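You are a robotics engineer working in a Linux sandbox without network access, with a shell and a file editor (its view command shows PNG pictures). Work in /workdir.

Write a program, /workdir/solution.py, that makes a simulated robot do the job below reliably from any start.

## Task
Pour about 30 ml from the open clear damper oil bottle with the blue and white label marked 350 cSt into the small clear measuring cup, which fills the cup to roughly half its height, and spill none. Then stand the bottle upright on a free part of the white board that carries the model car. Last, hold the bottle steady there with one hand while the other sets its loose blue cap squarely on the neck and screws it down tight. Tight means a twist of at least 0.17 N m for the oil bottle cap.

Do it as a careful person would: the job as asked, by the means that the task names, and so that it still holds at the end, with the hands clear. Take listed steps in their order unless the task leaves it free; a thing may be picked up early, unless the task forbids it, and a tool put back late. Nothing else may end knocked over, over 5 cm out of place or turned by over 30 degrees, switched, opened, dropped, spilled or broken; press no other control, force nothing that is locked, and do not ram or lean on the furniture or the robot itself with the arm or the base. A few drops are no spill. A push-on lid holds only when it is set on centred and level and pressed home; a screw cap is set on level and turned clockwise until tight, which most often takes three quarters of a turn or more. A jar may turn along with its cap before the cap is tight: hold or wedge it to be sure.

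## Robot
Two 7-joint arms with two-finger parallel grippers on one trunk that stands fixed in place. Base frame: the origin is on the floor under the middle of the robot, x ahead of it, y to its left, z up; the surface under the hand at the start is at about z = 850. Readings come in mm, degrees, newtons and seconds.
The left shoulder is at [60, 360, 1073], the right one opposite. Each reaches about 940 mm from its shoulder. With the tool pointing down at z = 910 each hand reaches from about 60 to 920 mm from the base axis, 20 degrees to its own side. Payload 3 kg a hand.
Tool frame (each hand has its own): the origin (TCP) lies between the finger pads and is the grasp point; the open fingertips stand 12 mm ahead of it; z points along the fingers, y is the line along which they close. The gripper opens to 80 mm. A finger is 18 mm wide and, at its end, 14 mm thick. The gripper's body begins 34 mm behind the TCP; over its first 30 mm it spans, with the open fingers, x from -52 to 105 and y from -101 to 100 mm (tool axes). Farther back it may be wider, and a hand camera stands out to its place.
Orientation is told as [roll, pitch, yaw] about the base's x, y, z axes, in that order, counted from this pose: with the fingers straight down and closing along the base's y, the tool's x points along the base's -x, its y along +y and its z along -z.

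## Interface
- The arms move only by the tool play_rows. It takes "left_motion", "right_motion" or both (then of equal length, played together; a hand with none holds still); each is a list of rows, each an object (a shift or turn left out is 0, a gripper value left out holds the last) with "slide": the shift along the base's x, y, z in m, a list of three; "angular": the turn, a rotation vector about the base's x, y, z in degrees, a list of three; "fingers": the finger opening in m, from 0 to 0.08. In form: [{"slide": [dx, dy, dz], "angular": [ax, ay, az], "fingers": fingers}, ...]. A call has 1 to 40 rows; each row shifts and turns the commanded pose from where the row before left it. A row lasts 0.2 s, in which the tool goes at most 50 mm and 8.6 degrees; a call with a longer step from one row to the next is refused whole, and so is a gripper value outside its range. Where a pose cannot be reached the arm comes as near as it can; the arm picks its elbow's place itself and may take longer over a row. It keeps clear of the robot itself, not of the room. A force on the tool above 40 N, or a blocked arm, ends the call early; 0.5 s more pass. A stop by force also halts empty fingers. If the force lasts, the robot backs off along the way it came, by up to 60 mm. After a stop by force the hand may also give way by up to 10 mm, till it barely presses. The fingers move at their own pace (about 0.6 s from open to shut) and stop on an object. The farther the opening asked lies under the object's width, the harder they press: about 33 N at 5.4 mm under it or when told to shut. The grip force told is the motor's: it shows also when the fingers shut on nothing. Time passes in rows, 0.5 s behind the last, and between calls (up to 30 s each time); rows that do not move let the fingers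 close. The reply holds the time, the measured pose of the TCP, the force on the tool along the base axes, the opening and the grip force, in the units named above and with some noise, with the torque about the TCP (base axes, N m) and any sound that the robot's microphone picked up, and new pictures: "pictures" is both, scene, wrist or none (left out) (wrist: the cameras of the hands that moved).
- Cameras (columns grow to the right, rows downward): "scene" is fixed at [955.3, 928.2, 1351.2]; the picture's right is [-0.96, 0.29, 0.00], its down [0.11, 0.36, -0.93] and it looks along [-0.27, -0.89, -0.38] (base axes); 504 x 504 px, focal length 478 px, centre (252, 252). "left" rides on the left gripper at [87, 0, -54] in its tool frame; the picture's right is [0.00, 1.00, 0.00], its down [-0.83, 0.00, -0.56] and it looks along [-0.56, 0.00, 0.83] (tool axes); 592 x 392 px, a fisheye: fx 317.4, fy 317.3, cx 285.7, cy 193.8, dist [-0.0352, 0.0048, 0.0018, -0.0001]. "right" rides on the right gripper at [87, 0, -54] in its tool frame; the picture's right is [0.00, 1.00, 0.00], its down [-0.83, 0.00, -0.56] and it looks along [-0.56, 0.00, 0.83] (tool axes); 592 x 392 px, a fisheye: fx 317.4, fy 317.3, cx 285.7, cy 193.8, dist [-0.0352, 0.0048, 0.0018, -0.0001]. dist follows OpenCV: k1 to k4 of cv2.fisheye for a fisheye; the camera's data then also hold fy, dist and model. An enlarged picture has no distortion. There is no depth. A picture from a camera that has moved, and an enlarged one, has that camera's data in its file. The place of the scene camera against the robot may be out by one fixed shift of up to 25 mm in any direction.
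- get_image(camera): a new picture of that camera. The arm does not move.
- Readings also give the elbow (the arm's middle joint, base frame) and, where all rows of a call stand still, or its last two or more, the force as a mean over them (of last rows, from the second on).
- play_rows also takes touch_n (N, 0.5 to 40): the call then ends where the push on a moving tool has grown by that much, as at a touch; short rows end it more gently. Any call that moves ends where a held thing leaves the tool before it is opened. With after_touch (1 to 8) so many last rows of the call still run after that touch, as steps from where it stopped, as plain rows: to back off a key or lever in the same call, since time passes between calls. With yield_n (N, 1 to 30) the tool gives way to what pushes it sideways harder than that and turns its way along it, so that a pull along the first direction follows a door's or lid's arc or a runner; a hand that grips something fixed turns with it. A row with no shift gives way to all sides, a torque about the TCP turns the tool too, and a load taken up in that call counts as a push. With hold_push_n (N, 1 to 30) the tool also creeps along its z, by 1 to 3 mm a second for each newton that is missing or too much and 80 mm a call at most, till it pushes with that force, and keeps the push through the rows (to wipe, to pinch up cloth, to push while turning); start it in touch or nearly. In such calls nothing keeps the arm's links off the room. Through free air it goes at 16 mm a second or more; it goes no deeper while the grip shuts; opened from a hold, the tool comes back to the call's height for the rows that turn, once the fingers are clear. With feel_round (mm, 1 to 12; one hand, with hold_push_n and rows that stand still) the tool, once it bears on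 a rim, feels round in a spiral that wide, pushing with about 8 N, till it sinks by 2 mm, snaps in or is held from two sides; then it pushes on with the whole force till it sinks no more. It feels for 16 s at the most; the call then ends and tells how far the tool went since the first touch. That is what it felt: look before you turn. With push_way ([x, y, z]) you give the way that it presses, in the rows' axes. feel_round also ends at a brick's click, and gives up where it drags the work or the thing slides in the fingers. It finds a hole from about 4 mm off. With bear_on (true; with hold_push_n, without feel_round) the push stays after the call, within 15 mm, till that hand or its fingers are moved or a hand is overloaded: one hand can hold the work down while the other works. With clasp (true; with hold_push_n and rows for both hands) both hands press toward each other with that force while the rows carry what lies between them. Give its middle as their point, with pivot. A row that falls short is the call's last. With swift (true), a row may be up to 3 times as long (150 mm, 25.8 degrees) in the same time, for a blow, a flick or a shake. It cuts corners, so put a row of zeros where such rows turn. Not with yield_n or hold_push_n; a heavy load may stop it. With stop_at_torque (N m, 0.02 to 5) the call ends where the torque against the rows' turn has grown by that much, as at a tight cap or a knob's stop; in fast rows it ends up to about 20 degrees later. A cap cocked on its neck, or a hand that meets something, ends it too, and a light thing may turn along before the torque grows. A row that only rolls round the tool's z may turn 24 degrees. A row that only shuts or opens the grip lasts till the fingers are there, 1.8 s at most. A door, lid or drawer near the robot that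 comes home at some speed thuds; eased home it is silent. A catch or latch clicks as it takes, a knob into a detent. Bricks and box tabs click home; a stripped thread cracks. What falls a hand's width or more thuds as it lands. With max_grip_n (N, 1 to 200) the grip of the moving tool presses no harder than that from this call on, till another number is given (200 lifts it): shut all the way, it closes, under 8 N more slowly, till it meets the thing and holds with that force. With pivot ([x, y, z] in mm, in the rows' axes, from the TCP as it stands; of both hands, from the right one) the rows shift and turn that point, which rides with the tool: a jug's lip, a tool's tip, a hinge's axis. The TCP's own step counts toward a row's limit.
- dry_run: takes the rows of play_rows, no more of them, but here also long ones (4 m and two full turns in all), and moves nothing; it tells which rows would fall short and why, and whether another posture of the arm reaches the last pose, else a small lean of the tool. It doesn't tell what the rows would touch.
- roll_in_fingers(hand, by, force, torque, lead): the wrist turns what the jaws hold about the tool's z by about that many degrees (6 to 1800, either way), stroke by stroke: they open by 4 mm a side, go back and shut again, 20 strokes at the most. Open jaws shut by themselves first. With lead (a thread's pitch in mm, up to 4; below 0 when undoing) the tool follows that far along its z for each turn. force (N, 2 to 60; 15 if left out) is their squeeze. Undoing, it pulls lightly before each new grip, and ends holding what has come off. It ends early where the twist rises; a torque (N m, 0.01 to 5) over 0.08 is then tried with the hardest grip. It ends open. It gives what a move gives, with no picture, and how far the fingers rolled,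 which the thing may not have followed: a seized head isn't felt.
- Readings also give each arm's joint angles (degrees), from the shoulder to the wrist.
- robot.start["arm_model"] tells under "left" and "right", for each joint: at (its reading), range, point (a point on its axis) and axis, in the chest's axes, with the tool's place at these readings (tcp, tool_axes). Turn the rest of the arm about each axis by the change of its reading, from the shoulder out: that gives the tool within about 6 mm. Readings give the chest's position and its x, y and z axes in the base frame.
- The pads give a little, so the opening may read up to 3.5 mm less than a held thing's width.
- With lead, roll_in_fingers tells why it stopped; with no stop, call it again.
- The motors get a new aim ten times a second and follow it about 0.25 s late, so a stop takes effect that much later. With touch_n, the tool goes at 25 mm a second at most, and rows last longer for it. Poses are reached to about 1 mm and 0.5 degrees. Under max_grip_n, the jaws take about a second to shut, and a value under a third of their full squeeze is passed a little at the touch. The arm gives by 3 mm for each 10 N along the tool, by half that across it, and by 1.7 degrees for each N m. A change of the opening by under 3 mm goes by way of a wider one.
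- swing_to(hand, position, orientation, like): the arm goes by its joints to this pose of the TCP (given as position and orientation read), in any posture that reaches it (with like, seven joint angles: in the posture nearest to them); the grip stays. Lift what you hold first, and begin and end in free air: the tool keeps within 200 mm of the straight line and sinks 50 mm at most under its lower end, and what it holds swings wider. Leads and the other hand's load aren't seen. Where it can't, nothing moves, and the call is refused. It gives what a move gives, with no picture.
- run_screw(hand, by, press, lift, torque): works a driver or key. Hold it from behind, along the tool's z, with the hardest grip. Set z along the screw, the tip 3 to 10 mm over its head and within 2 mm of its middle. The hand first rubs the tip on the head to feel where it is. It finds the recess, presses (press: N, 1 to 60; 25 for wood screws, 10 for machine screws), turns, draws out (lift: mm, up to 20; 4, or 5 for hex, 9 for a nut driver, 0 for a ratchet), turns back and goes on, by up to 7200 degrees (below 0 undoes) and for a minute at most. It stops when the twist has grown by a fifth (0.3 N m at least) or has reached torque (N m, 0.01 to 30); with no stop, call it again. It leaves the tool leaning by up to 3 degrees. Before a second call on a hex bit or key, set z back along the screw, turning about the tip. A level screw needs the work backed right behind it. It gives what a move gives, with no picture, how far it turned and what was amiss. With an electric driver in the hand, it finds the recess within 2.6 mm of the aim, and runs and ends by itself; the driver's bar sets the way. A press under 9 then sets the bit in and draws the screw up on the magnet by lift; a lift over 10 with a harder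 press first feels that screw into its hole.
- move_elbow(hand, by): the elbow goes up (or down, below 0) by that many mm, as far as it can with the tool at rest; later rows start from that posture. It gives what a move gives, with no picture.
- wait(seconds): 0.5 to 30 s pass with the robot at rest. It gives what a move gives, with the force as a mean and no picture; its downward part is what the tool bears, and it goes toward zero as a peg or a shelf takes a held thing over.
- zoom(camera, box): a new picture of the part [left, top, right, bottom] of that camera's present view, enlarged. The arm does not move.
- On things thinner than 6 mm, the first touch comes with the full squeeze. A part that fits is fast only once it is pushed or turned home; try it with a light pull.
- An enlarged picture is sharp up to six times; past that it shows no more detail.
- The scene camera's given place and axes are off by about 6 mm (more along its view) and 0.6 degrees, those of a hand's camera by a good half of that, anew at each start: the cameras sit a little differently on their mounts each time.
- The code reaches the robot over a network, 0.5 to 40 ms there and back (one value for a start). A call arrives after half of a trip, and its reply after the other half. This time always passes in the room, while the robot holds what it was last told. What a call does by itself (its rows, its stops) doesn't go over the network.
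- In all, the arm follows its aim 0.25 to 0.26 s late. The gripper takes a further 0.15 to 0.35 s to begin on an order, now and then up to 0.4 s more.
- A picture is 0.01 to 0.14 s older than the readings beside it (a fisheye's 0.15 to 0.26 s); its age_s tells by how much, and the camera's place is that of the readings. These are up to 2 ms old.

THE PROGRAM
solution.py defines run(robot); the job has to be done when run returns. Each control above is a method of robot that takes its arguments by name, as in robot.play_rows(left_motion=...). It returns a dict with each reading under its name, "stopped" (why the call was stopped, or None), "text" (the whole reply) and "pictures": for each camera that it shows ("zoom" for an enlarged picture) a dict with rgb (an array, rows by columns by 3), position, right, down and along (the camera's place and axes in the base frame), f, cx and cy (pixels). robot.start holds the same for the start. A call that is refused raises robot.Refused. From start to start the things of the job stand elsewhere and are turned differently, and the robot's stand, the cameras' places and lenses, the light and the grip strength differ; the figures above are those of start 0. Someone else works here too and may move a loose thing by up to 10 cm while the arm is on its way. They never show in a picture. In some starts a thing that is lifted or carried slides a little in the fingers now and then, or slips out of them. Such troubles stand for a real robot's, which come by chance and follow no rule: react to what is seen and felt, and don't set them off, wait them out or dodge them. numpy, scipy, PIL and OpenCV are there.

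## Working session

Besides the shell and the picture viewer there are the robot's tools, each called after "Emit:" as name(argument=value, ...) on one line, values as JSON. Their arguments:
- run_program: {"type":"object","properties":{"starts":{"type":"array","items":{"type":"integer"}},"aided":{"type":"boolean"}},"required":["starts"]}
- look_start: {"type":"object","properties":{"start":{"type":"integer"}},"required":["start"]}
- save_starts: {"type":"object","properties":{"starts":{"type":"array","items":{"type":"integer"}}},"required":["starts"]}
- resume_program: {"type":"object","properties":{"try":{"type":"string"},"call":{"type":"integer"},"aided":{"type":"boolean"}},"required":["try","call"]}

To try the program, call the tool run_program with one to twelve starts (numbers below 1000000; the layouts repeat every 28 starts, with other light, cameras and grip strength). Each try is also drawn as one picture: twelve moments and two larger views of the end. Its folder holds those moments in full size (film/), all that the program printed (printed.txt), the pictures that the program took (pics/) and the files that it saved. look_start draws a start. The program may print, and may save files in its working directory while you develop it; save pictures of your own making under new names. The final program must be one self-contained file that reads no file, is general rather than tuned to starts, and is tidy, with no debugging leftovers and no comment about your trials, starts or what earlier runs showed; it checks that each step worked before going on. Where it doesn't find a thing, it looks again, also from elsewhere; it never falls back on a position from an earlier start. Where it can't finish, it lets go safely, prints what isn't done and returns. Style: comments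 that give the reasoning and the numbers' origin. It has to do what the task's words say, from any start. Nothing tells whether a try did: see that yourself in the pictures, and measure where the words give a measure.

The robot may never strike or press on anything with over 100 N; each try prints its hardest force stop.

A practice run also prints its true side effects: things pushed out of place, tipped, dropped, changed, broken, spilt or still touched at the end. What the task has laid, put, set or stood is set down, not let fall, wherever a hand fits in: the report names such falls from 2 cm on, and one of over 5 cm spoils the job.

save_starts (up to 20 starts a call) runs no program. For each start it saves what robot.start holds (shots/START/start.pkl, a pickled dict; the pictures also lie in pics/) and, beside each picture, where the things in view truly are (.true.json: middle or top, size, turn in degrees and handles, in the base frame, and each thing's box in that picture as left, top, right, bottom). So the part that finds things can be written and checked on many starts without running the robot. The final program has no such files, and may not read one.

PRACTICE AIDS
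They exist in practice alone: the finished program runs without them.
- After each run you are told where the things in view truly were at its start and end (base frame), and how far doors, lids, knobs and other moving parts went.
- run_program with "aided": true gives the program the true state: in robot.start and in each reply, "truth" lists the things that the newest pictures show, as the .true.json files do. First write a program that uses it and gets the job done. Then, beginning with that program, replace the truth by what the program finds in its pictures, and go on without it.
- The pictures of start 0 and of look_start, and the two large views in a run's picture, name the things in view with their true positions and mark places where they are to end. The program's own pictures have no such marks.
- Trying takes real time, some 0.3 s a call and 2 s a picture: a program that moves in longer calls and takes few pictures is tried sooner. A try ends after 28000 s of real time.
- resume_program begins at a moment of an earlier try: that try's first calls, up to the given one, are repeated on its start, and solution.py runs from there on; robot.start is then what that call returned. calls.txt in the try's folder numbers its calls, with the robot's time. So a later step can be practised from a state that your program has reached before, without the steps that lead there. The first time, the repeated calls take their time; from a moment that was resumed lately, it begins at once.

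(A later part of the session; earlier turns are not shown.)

Emit:
run_program(starts=[856,857,858,859,860,861,862,863,867])

```text
start 856: the program ran to its end; ended at 216 s after 162 calls; force stops 0; side effects: none; picture: runs/031_start856/film.png
truly, at the start (base frame, mm): damper oil bottle middle [532.0, -113.0, 905.0], turned 102.0 degrees; measuring cup middle [689.0, 328.0, 882.0], turned -98.0 degrees; set-up board middle [908.0, 50.0, 860.0], turned -90.0 degrees; oil bottle cap middle [680.0, -170.0, 861.0], turned -90.0 degrees; spur gear middle [760.0, -254.0, 859.0], turned -90.0 degrees; parts tray middle [760.0, -280.0, 863.0], turned -90.0 degrees; rear axle middle [749.0, 42.0, 904.0], turned to 0.0 degrees (shut 0.0, open 360.0); spur gear middle [760.0, -304.0, 859.0], turned -90.0 degrees; wheel hub middle [749.0, 4.0, 904.0], turned to 0.0 degrees (shut 0.0, open 360.0)
truly, at the end (base frame, mm): damper oil bottle middle [725.0, -63.0, 922.0], turned 107.0 degrees; measuring cup middle [689.0, 328.0, 882.0], turned -98.0 degrees; set-up board middle [908.0, 50.0, 860.0], turned -90.0 degrees; oil bottle cap middle [725.0, -63.0, 973.0], turned 64.0 degrees; wheel hub middle [749.0, 4.0, 904.0], turned to 0.0 degrees (shut 0.0, open 360.0); pinion gear middle [771.0, 17.0, 907.0], turned to -0.0 degrees (shut 0.0, open 360.0); rear axle middle [749.0, 42.0, 904.0], turned to 0.0 degrees (shut 0.0, open 360.0); spur gear middle [760.0, -254.0, 859.0], turned -90.0 degrees; plus battery plug middle [822.0, 85.0, 913.0], turned -69.0 degrees; parts tray middle [760.0, -280.0, 863.0], turned -90.0 degrees; model car chassis middle [873.0, 50.0, 918.0], turned -90.0 degrees; plus battery lead middle [853.0, 78.0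, 914.0]; minus battery lead middle [851.0, 69.0, 903.0]; car stand middle [840.0, 56.0, 877.0], turned -90.0 degrees; minus battery plug middle [829.0, 80.0, 891.0], turned -127.0 degrees; spur gear middle [760.0, -304.0, 859.0], turned -90.0 degrees
truly, parts that move: rear axle turns from 0 (shut) to 360 (open) degrees: 0 at the start, 0 to 0 on the way, 0 at the end; wheel hub turns from 0 (shut) to 360 (open) degrees: 0 at the start, 0 to 0 on the way, 0 at the end; tie rod turns from -15 (shut) to 15 (open) degrees: 0 at the start, 0 to 0 on the way, 0 at the end; tie rod turns from -15 (shut) to 15 (open) degrees: -0 at the start, -0 to -0 on the way, -0 at the end; pinion gear turns from 0 (shut) to 360 (open) degrees: -0 at the start, -0 to -0 on the way, -0 at the end; tie rod turns from -15 (shut) to 15 (open) degrees: 0 at the start, 0 to 0 on the way, -0 at the end; steering knuckle turns from -8 (shut) to 95 (open) degrees: 0 at the start, 0 to 0 on the way, 0 at the end; car power switch slides from 0 (shut) to 4 (open) mm: 0 at the start, 0 to 0 on the way, 0 at the end
Poured about 29 ml.
The bottle stands on the board.
The cap is tight at 0.26 N m.

start 857: the program ran to its end; ended at 218 s after 170 calls; force stops 0; side effects: none; picture: runs/031_start857/film.png
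truly, at the start (base frame, mm): damper oil bottle middle [519.0, -212.0, 905.0], turned -116.0 degrees; measuring cup middle [633.0, 371.0, 882.0], turned 36.0 degrees; set-up board middle [808.0, 50.0, 860.0], turned -90.0 degrees; spur gear middle [660.0, -304.0, 859.0], turned -90.0 degrees; parts tray middle [660.0, -280.0, 863.0], turned -90.0 degrees; dusting brush middle [638.0, -444.0, 858.0], turned -20.0 degrees; spur gear middle [660.0, -254.0, 859.0], turned -90.0 degrees; rear axle middle [649.0, 42.0, 904.0], turned to 0.0 degrees (shut 0.0, open 360.0); hex driver middle [815.0, -376.0, 938.0], turned -90.0 degrees; pinion gear middle [671.0, 17.0, 907.0], turned to -0.0 degrees (shut 0.0, open 360.0); hex driver middle [815.0, -412.0, 938.0], turned -90.0 degrees; wheel hub middle [649.0, 4.0, 904.0], turned to 0.0 degrees (shut 0.0, open 360.0); hex driver middle [815.0, -448.0, 938.0], turned -90.0 degrees; oil bottle cap middle [580.0, -170.0, 861.0], turned -90.0 degrees; plus battery lead middle [753.0, 78.0, 914.0]; hex driver middle [815.0, -484.0, 938.0], turned -90.0 degrees
truly, at the end (base frame, mm): damper oil bottle middle [633.0, -69.0, 922.0], turned -100.0 degrees; measuring cup middle [633.0, 371.0, 882.0], turned 36.0 degrees; set-up board middle [808.0, 50.0, 860.0], turned -90.0 degrees; oil bottle cap middle [633.0, -69.0, 973.0], turned 63.0 degrees; wheel hub middle [649.0, 4.0, 904.0], turned to 0.0 degrees (shut 0.0, open 360.0); pinion gear middle [671.0, 17.0, 907.0], turned to -0.0 degrees (shut 0.0, open 360.0); rear axle middle [649.0, 42.0, 904.0], turned to 0.0 degrees (shut 0.0, open 360.0); spur gear middle [660.0, -254.0, 859.0], turned -90.0 degrees; parts tray middle [660.0, -280.0, 863.0], turned -90.0 degrees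; plus battery plug middle [722.0, 85.0, 913.0], turned -69.0 degrees; model car chassis middle [773.0, 50.0, 918.0], turned -90.0 degrees; car stand middle [740.0, 56.0, 877.0], turned -90.0 degrees; plus battery lead middle [753.0, 78.0, 914.0]; spur gear middle [660.0, -304.0, 859.0], turned -90.0 degrees; minus battery lead middle [751.0, 69.0, 903.0]; tie rod middle [834.0, 33.0, 914.0], turned to -0.0 degrees (shut -15.0, open 15.0)
truly, parts that move: rear axle turns from 0 (shut) to 360 (open) degrees: 0 at the start, 0 to 0 on the way, 0 at the end; pinion gear turns from 0 (shut) to 360 (open) degrees: -0 at the start, -0 to -0 on the way, -0 at the end; wheel hub turns from 0 (shut) to 360 (open) degrees: 0 at the start, 0 to 0 on the way, 0 at the end; tie rod turns from -15 (shut) to 15 (open) degrees: 0 at the start, 0 to 0 on the way, -0 at the end; transmitter power switch slides from 0 (shut) to 10 (open) mm: 0 at the start, 0 to 0 on the way, 0 at the end; transmitter steering wheel turns from 0 (shut) to 35 (open) degrees: 0 at the start, 0 to 0 on the way, 0 at the end; steering knuckle turns from -8 (shut) to 95 (open) degrees: 0 at the start, 0 to 0 on the way, 0 at the end; stub axle turns from 0 (shut) to 360 (open) degrees: -0 at the start, -0 to -0 on the way, -0 at the end
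Poured about 29 ml.
The bottle stands on the board.
The cap is tight at 0.26 N m.

start 858: the program ran to its end; ended at 209 s after 166 calls; force stops 0; side effects: none; picture: runs/031_start858/film.png
truly, at the start (base frame, mm): damper oil bottle middle [341.0, 196.0, 905.0], turned -104.0 degrees; measuring cup middle [624.0, 410.0, 882.0], turned -7.0 degrees; set-up board middle [808.0, 100.0, 860.0], turned -90.0 degrees; wheel hub middle [649.0, 54.0, 904.0], turned to 0.0 degrees (shut 0.0, open 360.0); pinion gear middle [671.0, 67.0, 907.0], turned to -0.0 degrees (shut 0.0, open 360.0); rear axle middle [649.0, 92.0, 904.0], turned to 0.0 degrees (shut 0.0, open 360.0); oil bottle cap middle [580.0, -120.0, 861.0], turned -90.0 degrees; plus battery lead middle [753.0, 128.0, 914.0]; model car chassis middle [773.0, 100.0, 918.0], turned -90.0 degrees; minus battery lead middle [751.0, 119.0, 903.0]; car stand middle [740.0, 106.0, 877.0], turned -90.0 degrees; tie rod middle [818.0, 121.0, 916.0], turned to 0.0 degrees (shut -15.0, open 15.0); tie rod middle [834.0, 83.0, 914.0], turned to -0.0 degrees (shut -15.0, open 15.0); spur gear middle [660.0, -204.0, 859.0], turned -90.0 degrees; steering knuckle middle [857.0, 49.0, 900.0], turned to 0.0 degrees (shut -8.0, open 95.0); parts tray middle [660.0, -230.0, 863.0], turned -90.0 degrees
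truly, at the end (base frame, mm): damper oil bottle middle [632.0, -8.0, 922.0], turned -152.0 degrees; measuring cup middle [624.0, 410.0, 882.0], turned -7.0 degrees; set-up board middle [808.0, 100.0, 860.0], turned -90.0 degrees; oil bottle cap middle [632.0, -8.0, 973.0], turned 62.0 degrees; wheel hub middle [649.0, 54.0, 904.0], turned to 0.0 degrees (shut 0.0, open 360.0); pinion gear middle [671.0, 67.0, 907.0], turned to -0.0 degrees (shut 0.0, open 360.0); rear axle middle [649.0, 92.0, 904.0], turned to 0.0 degrees (shut 0.0, open 360.0); spur gear middle [660.0, -204.0, 859.0], turned -90.0 degrees; plus battery plug middle [722.0, 135.0, 913.0], turned -69.0 degrees; parts tray middle [660.0, -230.0, 863.0], turned -90.0 degrees; model car chassis middle [773.0, 100.0, 918.0], turned -90.0 degrees; car stand middle [740.0, 106.0, 877.0], turned -90.0 degrees; plus battery lead middle [753.0, 128.0, 914.0]; minus battery lead middle [751.0, 119.0, 903.0]; spur gear middle [660.0, -254.0, 859.0], turned -90.0 degrees; tie rod middle [834.0, 83.0, 914.0], turned to -0.0 degrees (shut -15.0, open 15.0)
truly, parts that move: wheel hub turns from 0 (shut) to 360 (open) degrees: 0 at the start, 0 to 0 on the way, 0 at the end; pinion gear turns from 0 (shut) to 360 (open) degrees: -0 at the start, -0 to -0 on the way, -0 at the end; rear axle turns from 0 (shut) to 360 (open) degrees: 0 at the start, 0 to 0 on the way, 0 at the end; tie rod turns from -15 (shut) to 15 (open) degrees: 0 at the start, 0 to 0 on the way, 0 at the end; tie rod turns from -15 (shut) to 15 (open) degrees: -0 at the start, -0 to -0 on the way, -0 at the end; steering knuckle turns from -8 (shut) to 95 (open) degrees: 0 at the start, 0 to 0 on the way, 0 at the end; tie rod turns from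 -15 (shut) to 15 (open) degrees: -0 at the start, -0 to -0 on the way, -0 at the end; stub axle turns from 0 (shut) to 360 (open) degrees: -0 at the start, -0 to -0 on the way, -0 at the end
Poured about 31 ml.
The bottle stands on the board.
The cap is tight at 0.26 N m.

start 859: the program ran to its end; ended at 213 s after 165 calls; force stops 0; side effects: none; picture: runs/031_start859/film.png
truly, at the start (base frame, mm): damper oil bottle middle [548.0, 38.0, 905.0], turned -52.0 degrees; measuring cup middle [675.0, 313.0, 882.0], turned -70.0 degrees; set-up board middle [908.0, 50.0, 860.0], turned -90.0 degrees; oil bottle cap middle [680.0, -170.0, 861.0], turned -90.0 degrees; spur gear middle [760.0, -254.0, 859.0], turned -90.0 degrees; parts tray middle [760.0, -280.0, 863.0], turned -90.0 degrees; spur gear middle [760.0, -304.0, 859.0], turned -90.0 degrees; wheel hub middle [749.0, 4.0, 904.0], turned to 0.0 degrees (shut 0.0, open 360.0); rear axle middle [749.0, 42.0, 904.0], turned to 0.0 degrees (shut 0.0, open 360.0); dusting brush middle [738.0, -444.0, 858.0], turned -20.0 degrees
truly, at the end (base frame, mm): damper oil bottle middle [729.0, -64.0, 922.0], turned -64.0 degrees; measuring cup middle [675.0, 313.0, 882.0], turned -70.0 degrees; set-up board middle [908.0, 50.0, 860.0], turned -90.0 degrees; oil bottle cap middle [729.0, -64.0, 973.0], turned 64.0 degrees; wheel hub middle [749.0, 4.0, 904.0], turned to 0.0 degrees (shut 0.0, open 360.0); pinion gear middle [771.0, 17.0, 907.0], turned to -0.0 degrees (shut 0.0, open 360.0); rear axle middle [749.0, 42.0, 904.0], turned to 0.0 degrees (shut 0.0, open 360.0); spur gear middle [760.0, -254.0, 859.0], turned -90.0 degrees; parts tray middle [760.0, -280.0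, 863.0], turned -90.0 degrees; plus battery plug middle [822.0, 85.0, 913.0], turned -69.0 degrees; car stand middle [840.0, 56.0, 877.0], turned -90.0 degrees; model car chassis middle [873.0, 50.0, 918.0], turned -90.0 degrees; minus battery plug middle [829.0, 80.0, 891.0], turned -127.0 degrees; plus battery lead middle [853.0, 78.0, 914.0]; minus battery lead middle [851.0, 69.0, 903.0]; spur gear middle [760.0, -304.0, 859.0], turned -90.0 degrees
truly, parts that move: wheel hub turns from 0 (shut) to 360 (open) degrees: 0 at the start, 0 to 0 on the way, 0 at the end; rear axle turns from 0 (shut) to 360 (open) degrees: 0 at the start, 0 to 0 on the way, 0 at the end; tie rod turns from -15 (shut) to 15 (open) degrees: 0 at the start, 0 to 0 on the way, -0 at the end; steering knuckle turns from -8 (shut) to 95 (open) degrees: 0 at the start, 0 to 0 on the way, 0 at the end; pinion gear turns from 0 (shut) to 360 (open) degrees: -0 at the start, -0 to -0 on the way, -0 at the end; tie rod turns from -15 (shut) to 15 (open) degrees: 0 at the start, 0 to 0 on the way, 0 at the end; tie rod turns from -15 (shut) to 15 (open) degrees: -0 at the start, -0 to -0 on the way, -0 at the end; car power switch slides from 0 (shut) to 4 (open) mm: 0 at the start, 0 to 0 on the way, 0 at the end
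Poured about 31 ml.
The bottle stands on the board.
The cap is tight at 0.26 N m.

start 860: the program ran to its end; ended at 212 s after 168 calls; force stops 0; side effects: none; picture: runs/031_start860/film.png
truly, at the start (base frame, mm): damper oil bottle middle [499.0, -87.0, 905.0], turned -89.0 degrees; measuring cup middle [624.0, 383.0, 882.0], turned 149.0 degrees; set-up board middle [858.0, 50.0, 860.0], turned -90.0 degrees; oil bottle cap middle [630.0, -170.0, 861.0], turned -90.0 degrees; spur gear middle [710.0, -254.0, 859.0], turned -90.0 degrees; parts tray middle [710.0, -280.0, 863.0], turned -90.0 degrees; spur gear middle [710.0, -304.0, 859.0], turned -90.0 degrees; cleaning swab middle [765.0, 302.0, 855.0], turned -22.0 degrees; battery pack middle [700.0, 470.0, 862.0], turned -83.0 degrees; wheel hub middle [699.0, 4.0, 904.0], turned to 0.0 degrees (shut 0.0, open 360.0); battery pack middle [768.0, 425.0, 862.0], turned -86.0 degrees; rear axle middle [699.0, 42.0, 904.0], turned to 0.0 degrees (shut 0.0, open 360.0); pinion gear middle [721.0, 17.0, 907.0], turned to -0.0 degrees (shut 0.0, open 360.0); dusting brush middle [688.0, -444.0, 858.0], turned -20.0 degrees; hex driver middle [865.0, -376.0, 938.0], turned -90.0 degrees; plus battery lead middle [803.0, 78.0, 914.0]
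truly, at the end (base frame, mm): damper oil bottle middle [683.0, -64.0, 922.0], turned -89.0 degrees; measuring cup middle [624.0, 383.0, 882.0], turned 149.0 degrees; set-up board middle [858.0, 50.0, 860.0], turned -90.0 degrees; oil bottle cap middle [683.0, -64.0, 973.0], turned 61.0 degrees; wheel hub middle [699.0, 4.0, 904.0], turned to 0.0 degrees (shut 0.0, open 360.0); pinion gear middle [721.0, 17.0, 907.0], turned to -0.0 degrees (shut 0.0, open 360.0); rear axle middle [699.0, 42.0, 904.0], turned to 0.0 degrees (shut 0.0, open 360.0); spur gear middle [710.0, -254.0, 859.0], turned -90.0 degrees; plus battery plug middle [772.0, 85.0, 913.0], turned -69.0 degrees; parts tray middle [710.0, -280.0, 863.0], turned -90.0 degrees; model car chassis middle [823.0, 50.0, 918.0], turned -90.0 degrees; plus battery lead middle [803.0, 78.0, 914.0]; car stand middle [790.0, 56.0, 877.0], turned -90.0 degrees; minus battery lead middle [801.0, 69.0, 903.0]; spur gear middle [710.0, -304.0, 859.0], turned -90.0 degrees; tie rod middle [884.0, 33.0, 914.0], turned to -0.0 degrees (shut -15.0, open 15.0)
truly, parts that move: wheel hub turns from 0 (shut) to 360 (open) degrees: 0 at the start, 0 to 0 on the way, 0 at the end; rear axle turns from 0 (shut) to 360 (open) degrees: 0 at the start, 0 to 0 on the way, 0 at the end; pinion gear turns from 0 (shut) to 360 (open) degrees: -0 at the start, -0 to -0 on the way, -0 at the end; transmitter power switch slides from 0 (shut) to 10 (open) mm: 0 at the start, 0 to 0 on the way, 0 at the end; lap timer reset key slides from 0 (shut) to 1 (open) mm: -0 at the start, -0 to -0 on the way, -0 at the end; tie rod turns from -15 (shut) to 15 (open) degrees: 0 at the start, 0 to 0 on the way, 0 at the end; tie rod turns from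 -15 (shut) to 15 (open) degrees: -0 at the start, -0 to -0 on the way, -0 at the end; tie rod turns from -15 (shut) to 15 (open) degrees: 0 at the start, 0 to 0 on the way, -0 at the end
Poured about 30 ml.
The bottle stands on the board.
The cap is tight at 0.29 N m.

start 861: the program ran to its end; ended at 214 s after 167 calls; force stops 0; side effects: none; picture: runs/031_start861/film.png
truly, at the start (base frame, mm): damper oil bottle middle [519.0, -226.0, 905.0], turned 13.0 degrees; measuring cup middle [616.0, 248.0, 882.0], turned -57.0 degrees; set-up board middle [808.0, 50.0, 860.0], turned -90.0 degrees; rear axle middle [649.0, 42.0, 904.0], turned to 0.0 degrees (shut 0.0, open 360.0); pinion gear middle [671.0, 17.0, 907.0], turned to -0.0 degrees (shut 0.0, open 360.0); wheel hub middle [649.0, 4.0, 904.0], turned to 0.0 degrees (shut 0.0, open 360.0); spur gear middle [660.0, -304.0, 859.0], turned -90.0 degrees; oil bottle cap middle [580.0, -170.0, 861.0], turned -90.0 degrees; parts tray middle [660.0, -280.0, 863.0], turned -90.0 degrees; spur gear middle [660.0, -254.0, 859.0], turned -90.0 degrees; plus battery lead middle [753.0, 78.0, 914.0]; minus battery lead middle [751.0, 69.0, 903.0]; dusting brush middle [638.0, -444.0, 858.0], turned -20.0 degrees; model car chassis middle [773.0, 50.0, 918.0], turned -90.0 degrees; car stand middle [740.0, 56.0, 877.0], turned -90.0 degrees; gear grease lid middle [792.0, 156.0, 884.0], turned -87.0 degrees
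truly, at the end (base frame, mm): damper oil bottle middle [634.0, -68.0, 922.0], turned 31.0 degrees; measuring cup middle [616.0, 248.0, 882.0], turned -57.0 degrees; set-up board middle [808.0, 50.0, 860.0], turned -90.0 degrees; oil bottle cap middle [634.0, -68.0, 973.0], turned 41.0 degrees; wheel hub middle [649.0, 4.0, 904.0], turned to 0.0 degrees (shut 0.0, open 360.0); pinion gear middle [671.0, 17.0, 907.0], turned to -0.0 degrees (shut 0.0, open 360.0); rear axle middle [649.0, 42.0, 904.0], turned to 0.0 degrees (shut 0.0, open 360.0); spur gear middle [660.0, -254.0, 859.0], turned -90.0 degrees; parts tray middle [660.0, -280.0, 863.0], turned -90.0 degrees; plus battery plug middle [722.0, 85.0, 913.0], turned -69.0 degrees; model car chassis middle [773.0, 50.0, 918.0], turned -90.0 degrees; car stand middle [740.0, 56.0, 877.0], turned -90.0 degrees; plus battery lead middle [753.0, 78.0, 914.0]; minus battery lead middle [751.0, 69.0, 903.0]; spur gear middle [660.0, -304.0, 859.0], turned -90.0 degrees; tie rod middle [834.0, 33.0, 914.0], turned to -0.0 degrees (shut -15.0, open 15.0)
truly, parts that move: rear axle turns from 0 (shut) to 360 (open) degrees: 0 at the start, 0 to 0 on the way, 0 at the end; pinion gear turns from 0 (shut) to 360 (open) degrees: -0 at the start, -0 to -0 on the way, -0 at the end; wheel hub turns from 0 (shut) to 360 (open) degrees: 0 at the start, 0 to 0 on the way, 0 at the end; tie rod turns from -15 (shut) to 15 (open) degrees: 0 at the start, 0 to 0 on the way, -0 at the end; transmitter power switch slides from 0 (shut) to 10 (open) mm: 0 at the start, 0 to 0 on the way, 0 at the end; transmitter steering wheel turns from 0 (shut) to 35 (open) degrees: 0 at the start, 0 to 0 on the way, 0 at the end; tie rod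 turns from -15 (shut) to 15 (open) degrees: -0 at the start, -0 to -0 on the way, -0 at the end; tie rod turns from -15 (shut) to 15 (open) degrees: 0 at the start, 0 to 0 on the way, 0 at the end
Poured about 31 ml.
The bottle stands on the board.
The cap is tight at 0.31 N m.

start 862: the program ran to its end; ended at 214 s after 172 calls; force stops 0; side effects: none; picture: runs/031_start862/film.png
truly, at the start (base frame, mm): damper oil bottle middle [539.0, 215.0, 905.0], turned -161.0 degrees; measuring cup middle [649.0, 292.0, 882.0], turned 140.0 degrees; set-up board middle [858.0, 50.0, 860.0], turned -90.0 degrees; wheel hub middle [699.0, 4.0, 904.0], turned to 0.0 degrees (shut 0.0, open 360.0); pinion gear middle [721.0, 17.0, 907.0], turned to -0.0 degrees (shut 0.0, open 360.0); rear axle middle [699.0, 42.0, 904.0], turned to 0.0 degrees (shut 0.0, open 360.0); oil bottle cap middle [630.0, -170.0, 861.0], turned -90.0 degrees; plus battery lead middle [803.0, 78.0, 914.0]; model car chassis middle [823.0, 50.0, 918.0], turned -90.0 degrees; car stand middle [790.0, 56.0, 877.0], turned -90.0 degrees; spur gear middle [710.0, -254.0, 859.0], turned -90.0 degrees; tie rod middle [868.0, 71.0, 916.0], turned to 0.0 degrees (shut -15.0, open 15.0); tie rod middle [884.0, 33.0, 914.0], turned to -0.0 degrees (shut -15.0, open 15.0); parts tray middle [710.0, -280.0, 863.0], turned -90.0 degrees; spur gear middle [710.0, -304.0, 859.0], turned -90.0 degrees; steering knuckle middle [907.0, -1.0, 900.0], turned to 0.0 degrees (shut -8.0, open 95.0)
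truly, at the end (base frame, mm): damper oil bottle middle [678.0, -61.0, 922.0], turned 150.0 degrees; measuring cup middle [649.0, 292.0, 882.0], turned 140.0 degrees; set-up board middle [858.0, 50.0, 860.0], turned -90.0 degrees; oil bottle cap middle [678.0, -61.0, 972.0], turned 58.0 degrees; wheel hub middle [699.0, 4.0, 904.0], turned to 0.0 degrees (shut 0.0, open 360.0); pinion gear middle [721.0, 17.0, 907.0], turned to -0.0 degrees (shut 0.0, open 360.0); rear axle middle [699.0, 42.0, 904.0], turned to 0.0 degrees (shut 0.0, open 360.0); spur gear middle [710.0, -254.0, 859.0], turned -90.0 degrees; parts tray middle [710.0, -280.0, 863.0], turned -90.0 degrees; plus battery plug middle [772.0, 85.0, 913.0], turned -69.0 degrees; model car chassis middle [823.0, 50.0, 918.0], turned -90.0 degrees; car stand middle [790.0, 56.0, 877.0], turned -90.0 degrees; plus battery lead middle [803.0, 78.0, 914.0]; minus battery lead middle [801.0, 69.0, 903.0]; spur gear middle [710.0, -304.0, 859.0], turned -90.0 degrees; tie rod middle [884.0, 33.0, 914.0], turned to -0.0 degrees (shut -15.0, open 15.0)
truly, parts that move: wheel hub turns from 0 (shut) to 360 (open) degrees: 0 at the start, 0 to 0 on the way, 0 at the end; pinion gear turns from 0 (shut) to 360 (open) degrees: -0 at the start, -0 to -0 on the way, -0 at the end; rear axle turns from 0 (shut) to 360 (open) degrees: 0 at the start, 0 to 0 on the way, 0 at the end; tie rod turns from -15 (shut) to 15 (open) degrees: 0 at the start, 0 to 0 on the way, 0 at the end; tie rod turns from -15 (shut) to 15 (open) degrees: -0 at the start, -0 to -0 on the way, -0 at the end; steering knuckle turns from -8 (shut) to 95 (open) degrees: 0 at the start, 0 to 0 on the way, 0 at the end; lap timer reset key slides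 from 0 (shut) to 1 (open) mm: -0 at the start, -0 to -0 on the way, -0 at the end; tie rod turns from -15 (shut) to 15 (open) degrees: 0 at the start, 0 to 0 on the way, -0 at the end
Poured about 31 ml.
The bottle stands on the board.
The cap is tight at 0.28 N m.

start 863: the program ran to its end; ended at 217 s after 175 calls; force stops 0; side effects: none; picture: runs/031_start863/film.png
truly, at the start (base frame, mm): damper oil bottle middle [475.0, 165.0, 905.0], turned -132.0 degrees; measuring cup middle [702.0, 271.0, 882.0], turned -87.0 degrees; set-up board middle [908.0, 50.0, 860.0], turned -90.0 degrees; wheel hub middle [749.0, 4.0, 904.0], turned to 0.0 degrees (shut 0.0, open 360.0); rear axle middle [749.0, 42.0, 904.0], turned to 0.0 degrees (shut 0.0, open 360.0); oil bottle cap middle [680.0, -170.0, 861.0], turned -90.0 degrees; plus battery lead middle [853.0, 78.0, 914.0]; spur gear middle [760.0, -254.0, 859.0], turned -90.0 degrees; model car chassis middle [873.0, 50.0, 918.0], turned -90.0 degrees; car stand middle [840.0, 56.0, 877.0], turned -90.0 degrees; parts tray middle [760.0, -280.0, 863.0], turned -90.0 degrees; spur gear middle [760.0, -304.0, 859.0], turned -90.0 degrees; tie rod middle [918.0, 71.0, 916.0], turned to 0.0 degrees (shut -15.0, open 15.0)
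truly, at the end (base frame, mm): damper oil bottle middle [731.0, -65.0, 922.0], turned -169.0 degrees; measuring cup middle [702.0, 271.0, 882.0], turned -87.0 degrees; set-up board middle [908.0, 50.0, 860.0], turned -90.0 degrees; oil bottle cap middle [731.0, -65.0, 973.0], turned 59.0 degrees; wheel hub middle [749.0, 4.0, 904.0], turned to 0.0 degrees (shut 0.0, open 360.0); pinion gear middle [771.0, 17.0, 907.0], turned to -0.0 degrees (shut 0.0, open 360.0); rear axle middle [749.0, 42.0, 904.0], turned to 0.0 degrees (shut 0.0, open 360.0); spur gear middle [760.0, -254.0, 859.0], turned -90.0 degrees; parts tray middle [760.0, -280.0, 863.0], turned -90.0 degrees; plus battery plug middle [822.0, 85.0, 913.0], turned -69.0 degrees; car stand middle [840.0, 56.0, 877.0], turned -90.0 degrees; model car chassis middle [873.0, 50.0, 918.0], turned -90.0 degrees; plus battery lead middle [853.0, 78.0, 914.0]; minus battery lead middle [851.0, 69.0, 903.0]; spur gear middle [760.0, -304.0, 859.0], turned -90.0 degrees; tie rod middle [934.0, 33.0, 914.0], turned to -0.0 degrees (shut -15.0, open 15.0)
truly, parts that move: wheel hub turns from 0 (shut) to 360 (open) degrees: 0 at the start, 0 to 0 on the way, 0 at the end; rear axle turns from 0 (shut) to 360 (open) degrees: 0 at the start, 0 to 0 on the way, 0 at the end; tie rod turns from -15 (shut) to 15 (open) degrees: 0 at the start, 0 to 0 on the way, -0 at the end; pinion gear turns from 0 (shut) to 360 (open) degrees: -0 at the start, -0 to -0 on the way, -0 at the end; steering knuckle turns from -8 (shut) to 95 (open) degrees: 0 at the start, 0 to 0 on the way, 0 at the end; tie rod turns from -15 (shut) to 15 (open) degrees: -0 at the start, -0 to -0 on the way, -0 at the end; tie rod turns from -15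 (shut) to 15 (open) degrees: 0 at the start, 0 to 0 on the way, 0 at the end; stub axle turns from 0 (shut) to 360 (open) degrees: -0 at the start, -0 to -0 on the way, -0 at the end
Poured about 30 ml.
The bottle stands on the board.
The cap is tight at 0.30 N m.

start 867: the program ran to its end; ended at 222 s after 178 calls; force stops 0; side effects: none; picture: runs/031_start867/film.png
truly, at the start (base frame, mm): damper oil bottle middle [530.0, 160.0, 905.0], turned -11.0 degrees; measuring cup middle [733.0, 187.0, 882.0], turned -94.0 degrees; set-up board middle [858.0, 0.0, 860.0], turned -90.0 degrees; oil bottle cap middle [630.0, -220.0, 861.0], turned -90.0 degrees; wheel hub middle [699.0, -46.0, 904.0], turned to 0.0 degrees (shut 0.0, open 360.0); rear axle middle [699.0, -8.0, 904.0], turned to 0.0 degrees (shut 0.0, open 360.0); battery pack middle [700.0, 420.0, 862.0], turned -83.0 degrees; spur gear middle [710.0, -304.0, 859.0], turned -90.0 degrees; parts tray middle [710.0, -330.0, 863.0], turned -90.0 degrees; spur gear middle [710.0, -354.0, 859.0], turned -90.0 degrees; battery pack middle [768.0, 375.0, 862.0], turned -86.0 degrees; cleaning swab middle [765.0, 252.0, 855.0], turned -22.0 degrees; model car chassis middle [823.0, 0.0, 918.0], turned -90.0 degrees; plus battery lead middle [803.0, 28.0, 914.0]
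truly, at the end (base frame, mm): damper oil bottle middle [690.0, -122.0, 922.0], turned -41.0 degrees; measuring cup middle [733.0, 187.0, 882.0], turned -94.0 degrees; set-up board middle [858.0, 0.0, 860.0], turned -90.0 degrees; oil bottle cap middle [690.0, -122.0, 973.0], turned 69.0 degrees; wheel hub middle [699.0, -46.0, 904.0], turned to 0.0 degrees (shut 0.0, open 360.0); pinion gear middle [721.0, -33.0, 907.0], turned to -0.0 degrees (shut 0.0, open 360.0); rear axle middle [699.0, -8.0, 904.0], turned to 0.0 degrees (shut 0.0, open 360.0); spur gear middle [710.0, -304.0, 859.0], turned -90.0 degrees; parts tray middle [710.0, -330.0, 863.0], turned -90.0 degrees; plus battery plug middle [772.0, 35.0, 913.0], turned -69.0 degrees; model car chassis middle [823.0, 0.0, 918.0], turned -90.0 degrees; car stand middle [790.0, 6.0, 877.0], turned -90.0 degrees; spur gear middle [710.0, -354.0, 859.0], turned -90.0 degrees; plus battery lead middle [803.0, 28.0, 914.0]; minus battery lead middle [801.0, 19.0, 903.0]; tie rod middle [884.0, -17.0, 914.0], turned to -0.0 degrees (shut -15.0, open 15.0)
truly, parts that move: wheel hub turns from 0 (shut) to 360 (open) degrees: 0 at the start, 0 to 0 on the way, 0 at the end; rear axle turns from 0 (shut) to 360 (open) degrees: 0 at the start, 0 to 0 on the way, 0 at the end; lap timer reset key slides from 0 (shut) to 1 (open) mm: -0 at the start, -0 to -0 on the way, -0 at the end; transmitter steering wheel turns from 0 (shut) to 35 (open) degrees: 0 at the start, 0 to 0 on the way, 0 at the end; lap timer start key slides from 0 (shut) to 1 (open) mm: -0 at the start, -0 to -0 on the way, -0 at the end; transmitter power switch slides from 0 (shut) to 10 (open) mm: 0 at the start, 0 to 0 on the way, 0 at the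 end; tie rod turns from -15 (shut) to 15 (open) degrees: 0 at the start, 0 to 0 on the way, -0 at the end; steering knuckle turns from -25 (shut) to 25 (open) degrees: 0 at the start, 0 to 0 on the way, 0 at the end
Poured about 31 ml.
The bottle stands on the board.
The cap is tight at 0.27 N m.
```

```bash
cd /workdir && cat dev/ver.py && python dev/ver.py '030*' && cp view/a.png view/r030.png && python dev/ver.py '031*' && cp view/a.png view/r031.png; md5sum solution.py
```

```text
import sys,glob,re,os,json,numpy as np
from PIL import Image, ImageDraw
T=[]
for d in sorted(glob.glob('/workdir/runs/'+sys.argv[1])):
    C=[l.split() for l in open(d+'/calls.txt') if l.strip()]
    seq=''.join({'play_rows':'p','get_image':'i','zoom':'z','wait':'w','swing_to':'S'}[c[3]] for c in C)
    P=sorted(f for f in os.listdir(d+'/pics') if f.endswith('.png') and not f.startswith('000'))
    idx=[k for k,c in enumerate(seq) if c in 'iz']; assert len(idx)==len(P),(len(idx),len(P))
    at=dict(zip(idx,P)); m=list(re.finditer('pwiiz',seq))
    cup=at[m[-1].end()-1]; cap=[f for f in P if 'zoom' in f][-1]
    tw=len(re.findall('pww',seq))
    print(d.split('_')[-1],len(seq),'before pour',m[0].start(),'pour steps',len(m),'twist steps',tw,seq[:m[0].start()][14:],'|',seq[m[-1].end():].replace('pww','t'))
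    for f in cup,cap:
        im=Image.open(d+'/pics/'+f).convert('RGB').resize((300,300),Image.LANCZOS); ImageDraw.Draw(im).text((4,4),d.split('start')[-1],fill=(255,0,0)); T.append(im)
n=len(T)//2; cols=(n+1)//2; W=Image.new('RGB',(300*cols,1200))
for i in range(n):
    for j in 0,1: W.paste(T[2*i+j],(300*(i%cols),600*(i//cols)+300*j))
W.save('/workdir/view/a.png')
start847 169 before pour 41 pour steps 6 twist steps 4 Spizpizpizpppipipipiizpipiz | pwpipipipipizpizpizpizpppizpizpizpipiipppizppizpizpwizpppppppppppppppppppttttppizpizppizpp
start848 171 before pour 41 pour steps 7 twist steps 3 Spizpizpizpppipipipiizpipiz | pwpipipipipizpizpizpizpppizpizpizpipiipppizppizpizpwizppppppppppppppppppptttppizpizppizpp
start849 169 before pour 41 pour steps 6 twist steps 4 Spizpizpizpppipipipiizpipiz | pwpipipipipizpizpizpizpppizpizpizpipiipppizppizpizpwizpppppppppppppppppppttttppizpizppizpp
start850 159 before pour 41 pour steps 5 twist steps 3 Spizpizpizpppipipipiizpipiz | pwpipipipipizpizpizpizpppizpizpizpipiipppizppizpizpwizppppppppppppppppptttppizpizppizpp
start851 165 before pour 41 pour steps 6 twist steps 3 Spizpizpizpppipipipiizpipiz | pwpipipipipizpizpizpizpppizpizpizpipiipppizppizpizpwizpppppppppppppppppptttppizpizppizpp
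start852 164 before pour 41 pour steps 5 twist steps 4 Spizpizpizpppipipipiizpipiz | pwpipipipipizpizpizpizpppizpizpizpipiipppizppizpizpwizpppppppppppppppppppttttppizpizppizpp
start853 166 before pour 41 pour steps 6 twist steps 3 Spizpizpizpppipipipiizpipiz | pwpipipipipizpizpizpizpppizpizpizpipiipppizppizpizpwizppppppppppppppppppptttppizpizppizpp
start854 166 before pour 41 pour steps 6 twist steps 3 Spizpizpizpppipipipiizpipiz | pwpipipipipizpizpizpizpppizpizpizpipiipppizppizpizpwizppppppppppppppppppptttppizpizppizpp
start855 169 before pour 41 pour steps 6 twist steps 4 Spizpizpizpppipipipiizpipiz | pwpipipipipizpizpizpizpppizpizpizpipiipppizppizpizpwizpppppppppppppppppppttttppizpizppizpp
start856 162 before pour 41 pour steps 5 twist steps 3 Spizpizpizpppipipipiizpipiz | pwpipipipipizpizpizpizpppizpizpizpipiipppizppizpizpwizpppppppppppppppppppptttppizpizppizpp
start857 170 before pour 41 pour steps 7 twist steps 3 Spizpizpizpppipipipiizpipiz | pwpipipipipizpizpizpizpppizpizpizpipiipppizppizpizpwizpppppppppppppppppptttppizpizppizpp
start858 166 before pour 41 pour steps 6 twist steps 3 Spizpizpizpppipipipiizpipiz | pwpipipipipizpizpizpizpppizpizpizpipiipppizppizpizpwizppppppppppppppppppptttppizpizppizpp
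start859 165 before pour 41 pour steps 6 twist steps 3 Spizpizpizpppipipipiizpipiz | pwpipipipipizpizpizpizpppizpizpizpipiipppizppizpizpwizpppppppppppppppppptttppizpizppizpp
start860 168 before pour 41 pour steps 6 twist steps 4 Spizpizpizpppipipipiizpipiz | pwpipipipipizpizpizpizpppizpizpizpipiipppizppizpizpwizppppppppppppppppppttttppizpizppizpp
start861 167 before pour 41 pour steps 6 twist steps 4 Spizpizpizpppipipipiizpipiz | pwpipipipipizpizpizpizpppizpizpizpipiipppizppizpizpwizpppppppppppppppppttttppizpizppizpp
start862 172 before pour 41 pour steps 6 twist steps 5 Spizpizpizpppipipipiizpipiz | pwpipipipipizpizpizpizpppizpizpizpipiipppizppizpizpwizppppppppppppppppppptttttppizpizppizpp
start863 175 before pour 47 pour steps 6 twist steps 4 izpizpSpizpizpizpppipipipiizpipiz | pwpipipipipizpizpizpizpppizpizpizpipiipppizppizpizpwizpppppppppppppppppppttttppizpizppizpp
start867 178 before pour 47 pour steps 7 twist steps 3 izpizpSpizpizpizpppipipipiizpipiz | pwpipipipipizpizpizpizpppizpizpizpipiipppizppizpizpwizpppppppppppppppppppptttppizpizppizpp
b1c9eccfd88b64a594f44bf4bcaf4f50  solution.py
```

View /workdir/view/r030.png

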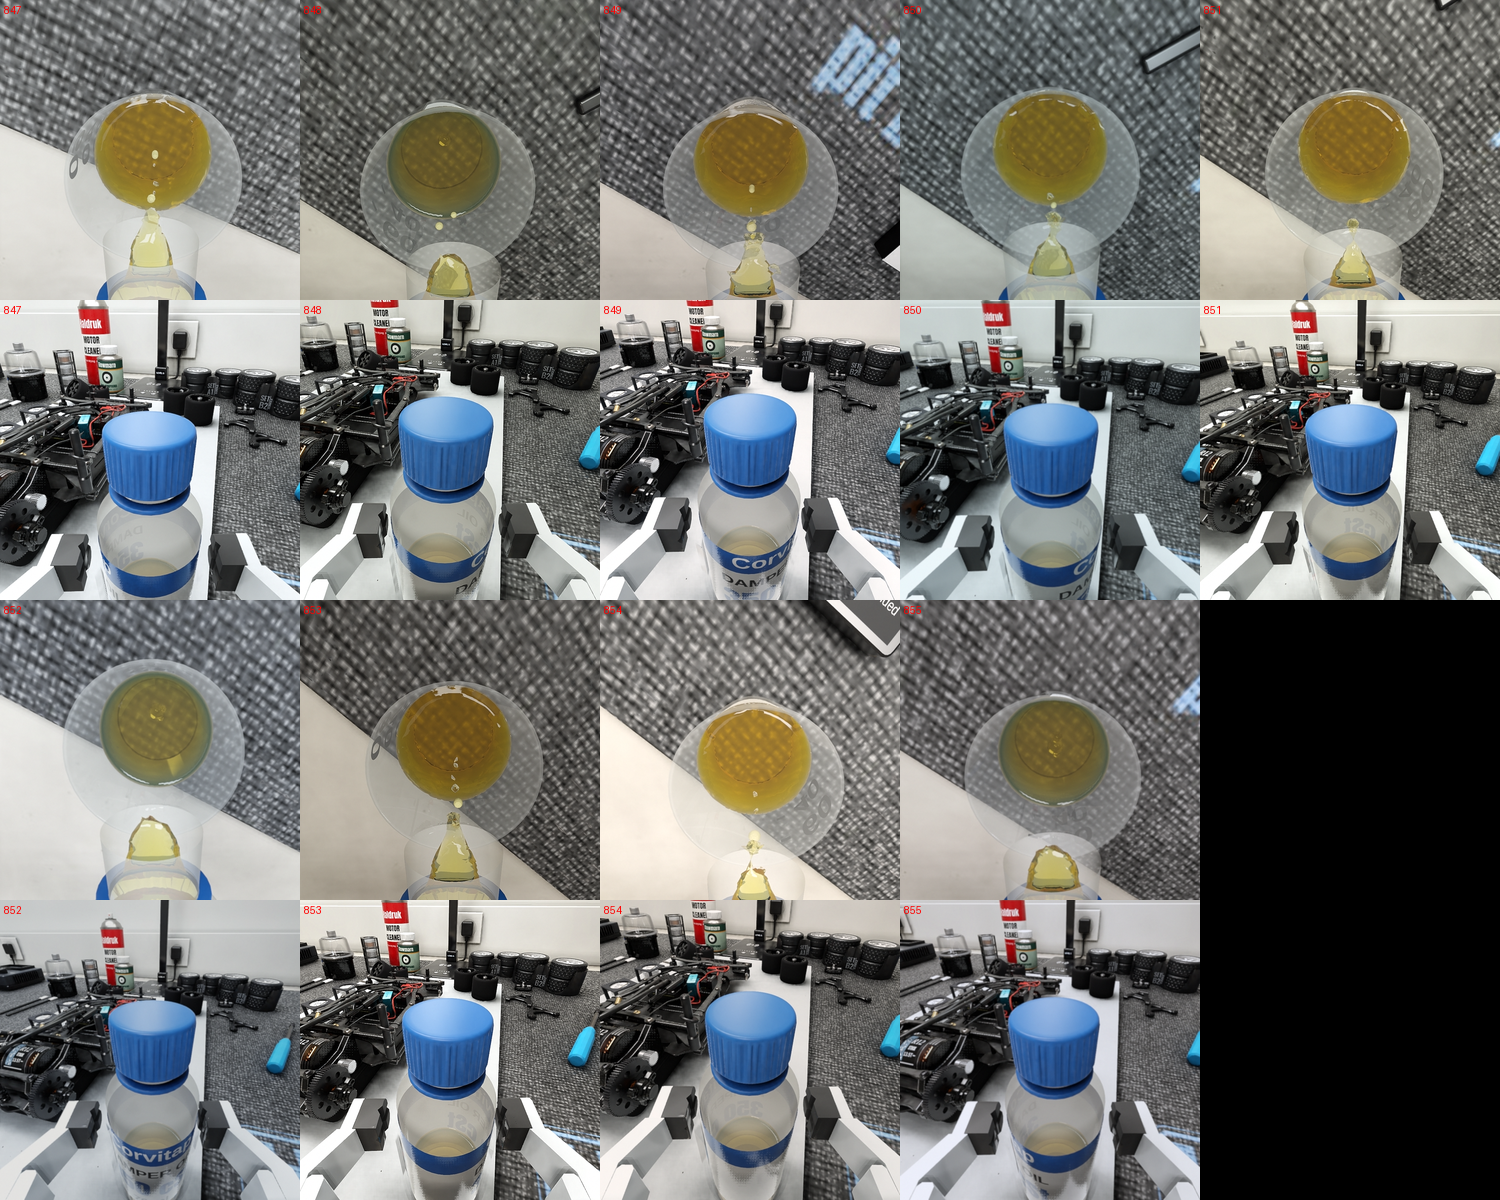

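View /workdir/view/r031.png

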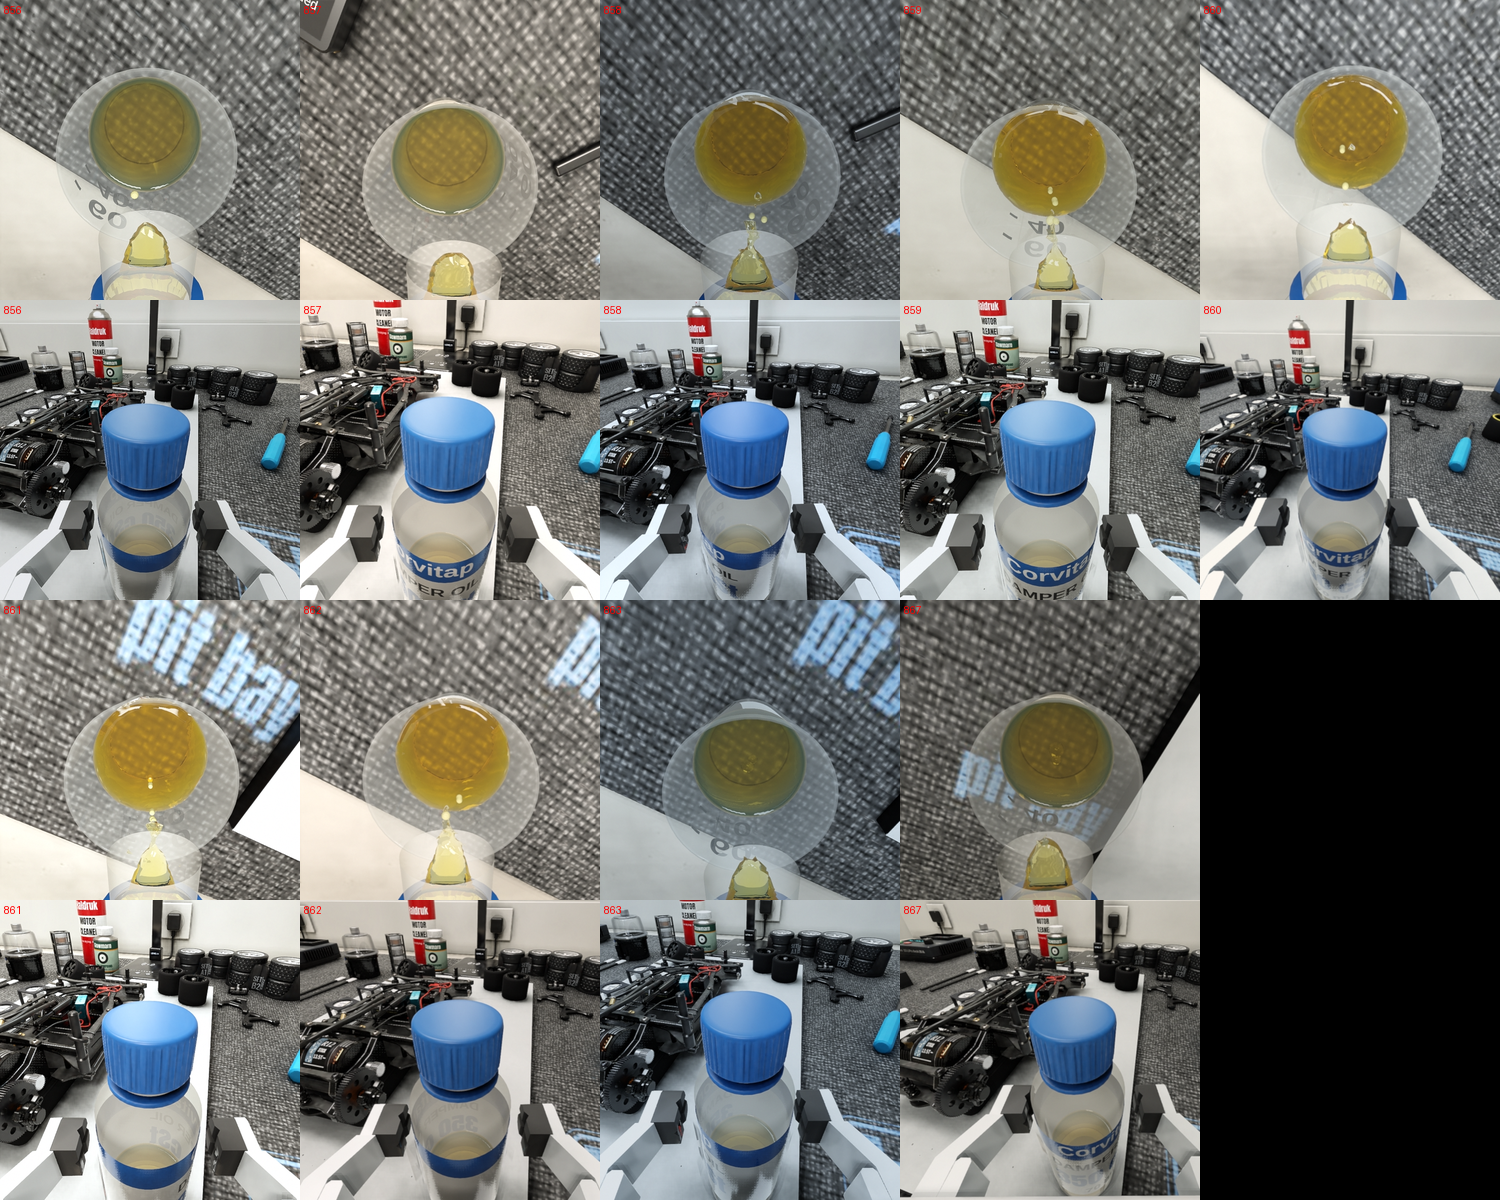

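```bash
cd /workdir && for s in 031_start863 031_start867 029_start840; do echo $s; head -48 runs/$s/calls.txt | cut -c1-110; ls runs/$s/pics | head -30 | tr '\n' ' '; echo; done
```

```text
031_start863
1 3.7 s play_rows
2 5.4 s play_rows
3 5.5 s get_image
4 6.5 s zoom
5 6.6 s zoom
6 6.7 s zoom
7 8.6 s play_rows
8 8.6 s get_image
9 9.7 s zoom
10 9.8 s zoom
11 12.2 s play_rows
12 12.2 s get_image
13 14.6 s zoom
14 17.8 s play_rows
15 17.8 s get_image
16 17.9 s zoom
17 22.0 s play_rows
18 22.1 s get_image
19 22.1 s zoom
20 23.5 s play_rows
21 25.9 s swing_to
22 26.8 s play_rows
23 26.9 s get_image
24 26.9 s zoom
25 29.3 s play_rows
26 29.3 s get_image
27 29.3 s zoom
28 30.9 s play_rows
29 30.9 s get_image
30 30.9 s zoom
31 34.0 s play_rows
32 35.8 s play_rows
33 37.6 s play_rows
34 37.6 s get_image
35 40.0 s play_rows
36 40.0 s get_image
37 42.5 s play_rows
38 42.5 s get_image
39 46.6 s play_rows
40 46.6 s get_image
41 46.8 s get_image
42 46.9 s zoom
43 49.7 s play_rows
44 49.7 s get_image
45 52.0 s play_rows
46 52.0 s get_image
47 52.1 s zoom
48 55.2 s play_rows
000_left.json 000_left.png 000_right.json 000_right.png 000_scene.json 000_scene.png 004_left.json 004_left.png 005_zoom.json 005_zoom.png 006_zoom.json 006_zoom.png 007_zoom.json 007_zoom.png 009_left.json 009_left.png 010_zoom.json 010_zoom.png 011_zoom.json 011_zoom.png 014_left.json 014_left.png 015_zoom.json 015_zoom.png 018_left.json 018_left.png 019_zoom.json 019_zoom.png 021_left.json 021_left.png 
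031_start867
1 2.7 s play_rows
2 4.1 s play_rows
3 4.1 s get_image
4 5.2 s zoom
5 5.3 s zoom
6 5.3 s zoom
7 7.3 s play_rows
8 7.3 s get_image
9 8.5 s zoom
10 8.6 s zoom
11 11.0 s play_rows
12 11.0 s get_image
13 13.3 s zoom
14 16.7 s play_rows
15 16.7 s get_image
16 16.8 s zoom
17 21.0 s play_rows
18 21.0 s get_image
19 21.0 s zoom
20 22.4 s play_rows
21 25.0 s swing_to
22 26.0 s play_rows
23 26.0 s get_image
24 26.0 s zoom
25 28.4 s play_rows
26 28.4 s get_image
27 28.5 s zoom
28 30.1 s play_rows
29 30.1 s get_image
30 30.1 s zoom
31 33.2 s play_rows
32 34.5 s play_rows
33 36.3 s play_rows
34 36.3 s get_image
35 38.8 s play_rows
36 38.8 s get_image
37 40.9 s play_rows
38 40.9 s get_image
39 44.9 s play_rows
40 45.0 s get_image
41 45.1 s get_image
42 45.2 s zoom
43 48.0 s play_rows
44 48.0 s get_image
45 50.3 s play_rows
46 50.3 s get_image
47 50.3 s zoom
48 53.5 s play_rows
000_left.json 000_left.png 000_right.json 000_right.png 000_scene.json 000_scene.png 003_left.json 003_left.png 004_zoom.json 004_zoom.png 006_zoom.json 006_zoom.png 007_zoom.json 007_zoom.png 009_left.json 009_left.png 010_zoom.json 010_zoom.png 011_zoom.json 011_zoom.png 014_left.json 014_left.png 015_zoom.json 015_zoom.png 018_left.json 018_left.png 019_zoom.json 019_zoom.png 021_left.json 021_left.png 
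029_start840
1 2.9 s play_rows
2 4.5 s play_rows
3 4.5 s get_image
4 5.4 s zoom
5 8.7 s play_rows
6 8.7 s get_image
7 10.5 s zoom
8 13.8 s play_rows
9 13.9 s get_image
10 13.9 s zoom
11 18.1 s play_rows
12 18.1 s get_image
13 18.1 s zoom
14 19.4 s play_rows
15 22.2 s swing_to
16 23.1 s play_rows
17 23.1 s get_image
18 23.1 s zoom
19 25.5 s play_rows
20 25.5 s get_image
21 25.5 s zoom
22 27.1 s play_rows
23 27.1 s get_image
24 27.1 s zoom
25 30.2 s play_rows
26 31.5 s play_rows
27 33.2 s play_rows
28 33.2 s get_image
29 33.3 s get_image
30 35.4 s play_rows
31 36.5 s play_rows
32 36.5 s get_image
33 36.5 s zoom
34 38.1 s play_rows
35 39.2 s play_rows
36 40.9 s play_rows
37 40.9 s get_image
38 41.0 s get_image
39 42.1 s play_rows
40 43.5 s play_rows
41 43.5 s get_image
42 43.6 s zoom
43 45.4 s play_rows
44 46.3 s play_rows
45 48.0 s play_rows
46 48.0 s get_image
47 50.4 s play_rows
48 50.4 s get_image
000_left.json 000_left.png 000_right.json 000_right.png 000_scene.json 000_scene.png 003_left.json 003_left.png 004_zoom.json 004_zoom.png 007_left.json 007_left.png 008_zoom.json 008_zoom.png 011_left.json 011_left.png 012_zoom.json 012_zoom.png 015_left.json 015_left.png 016_zoom.json 016_zoom.png 021_left.json 021_left.png 022_zoom.json 022_zoom.png 024_left.json 024_left.png 025_zoom.json 025_zoom.png 
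```

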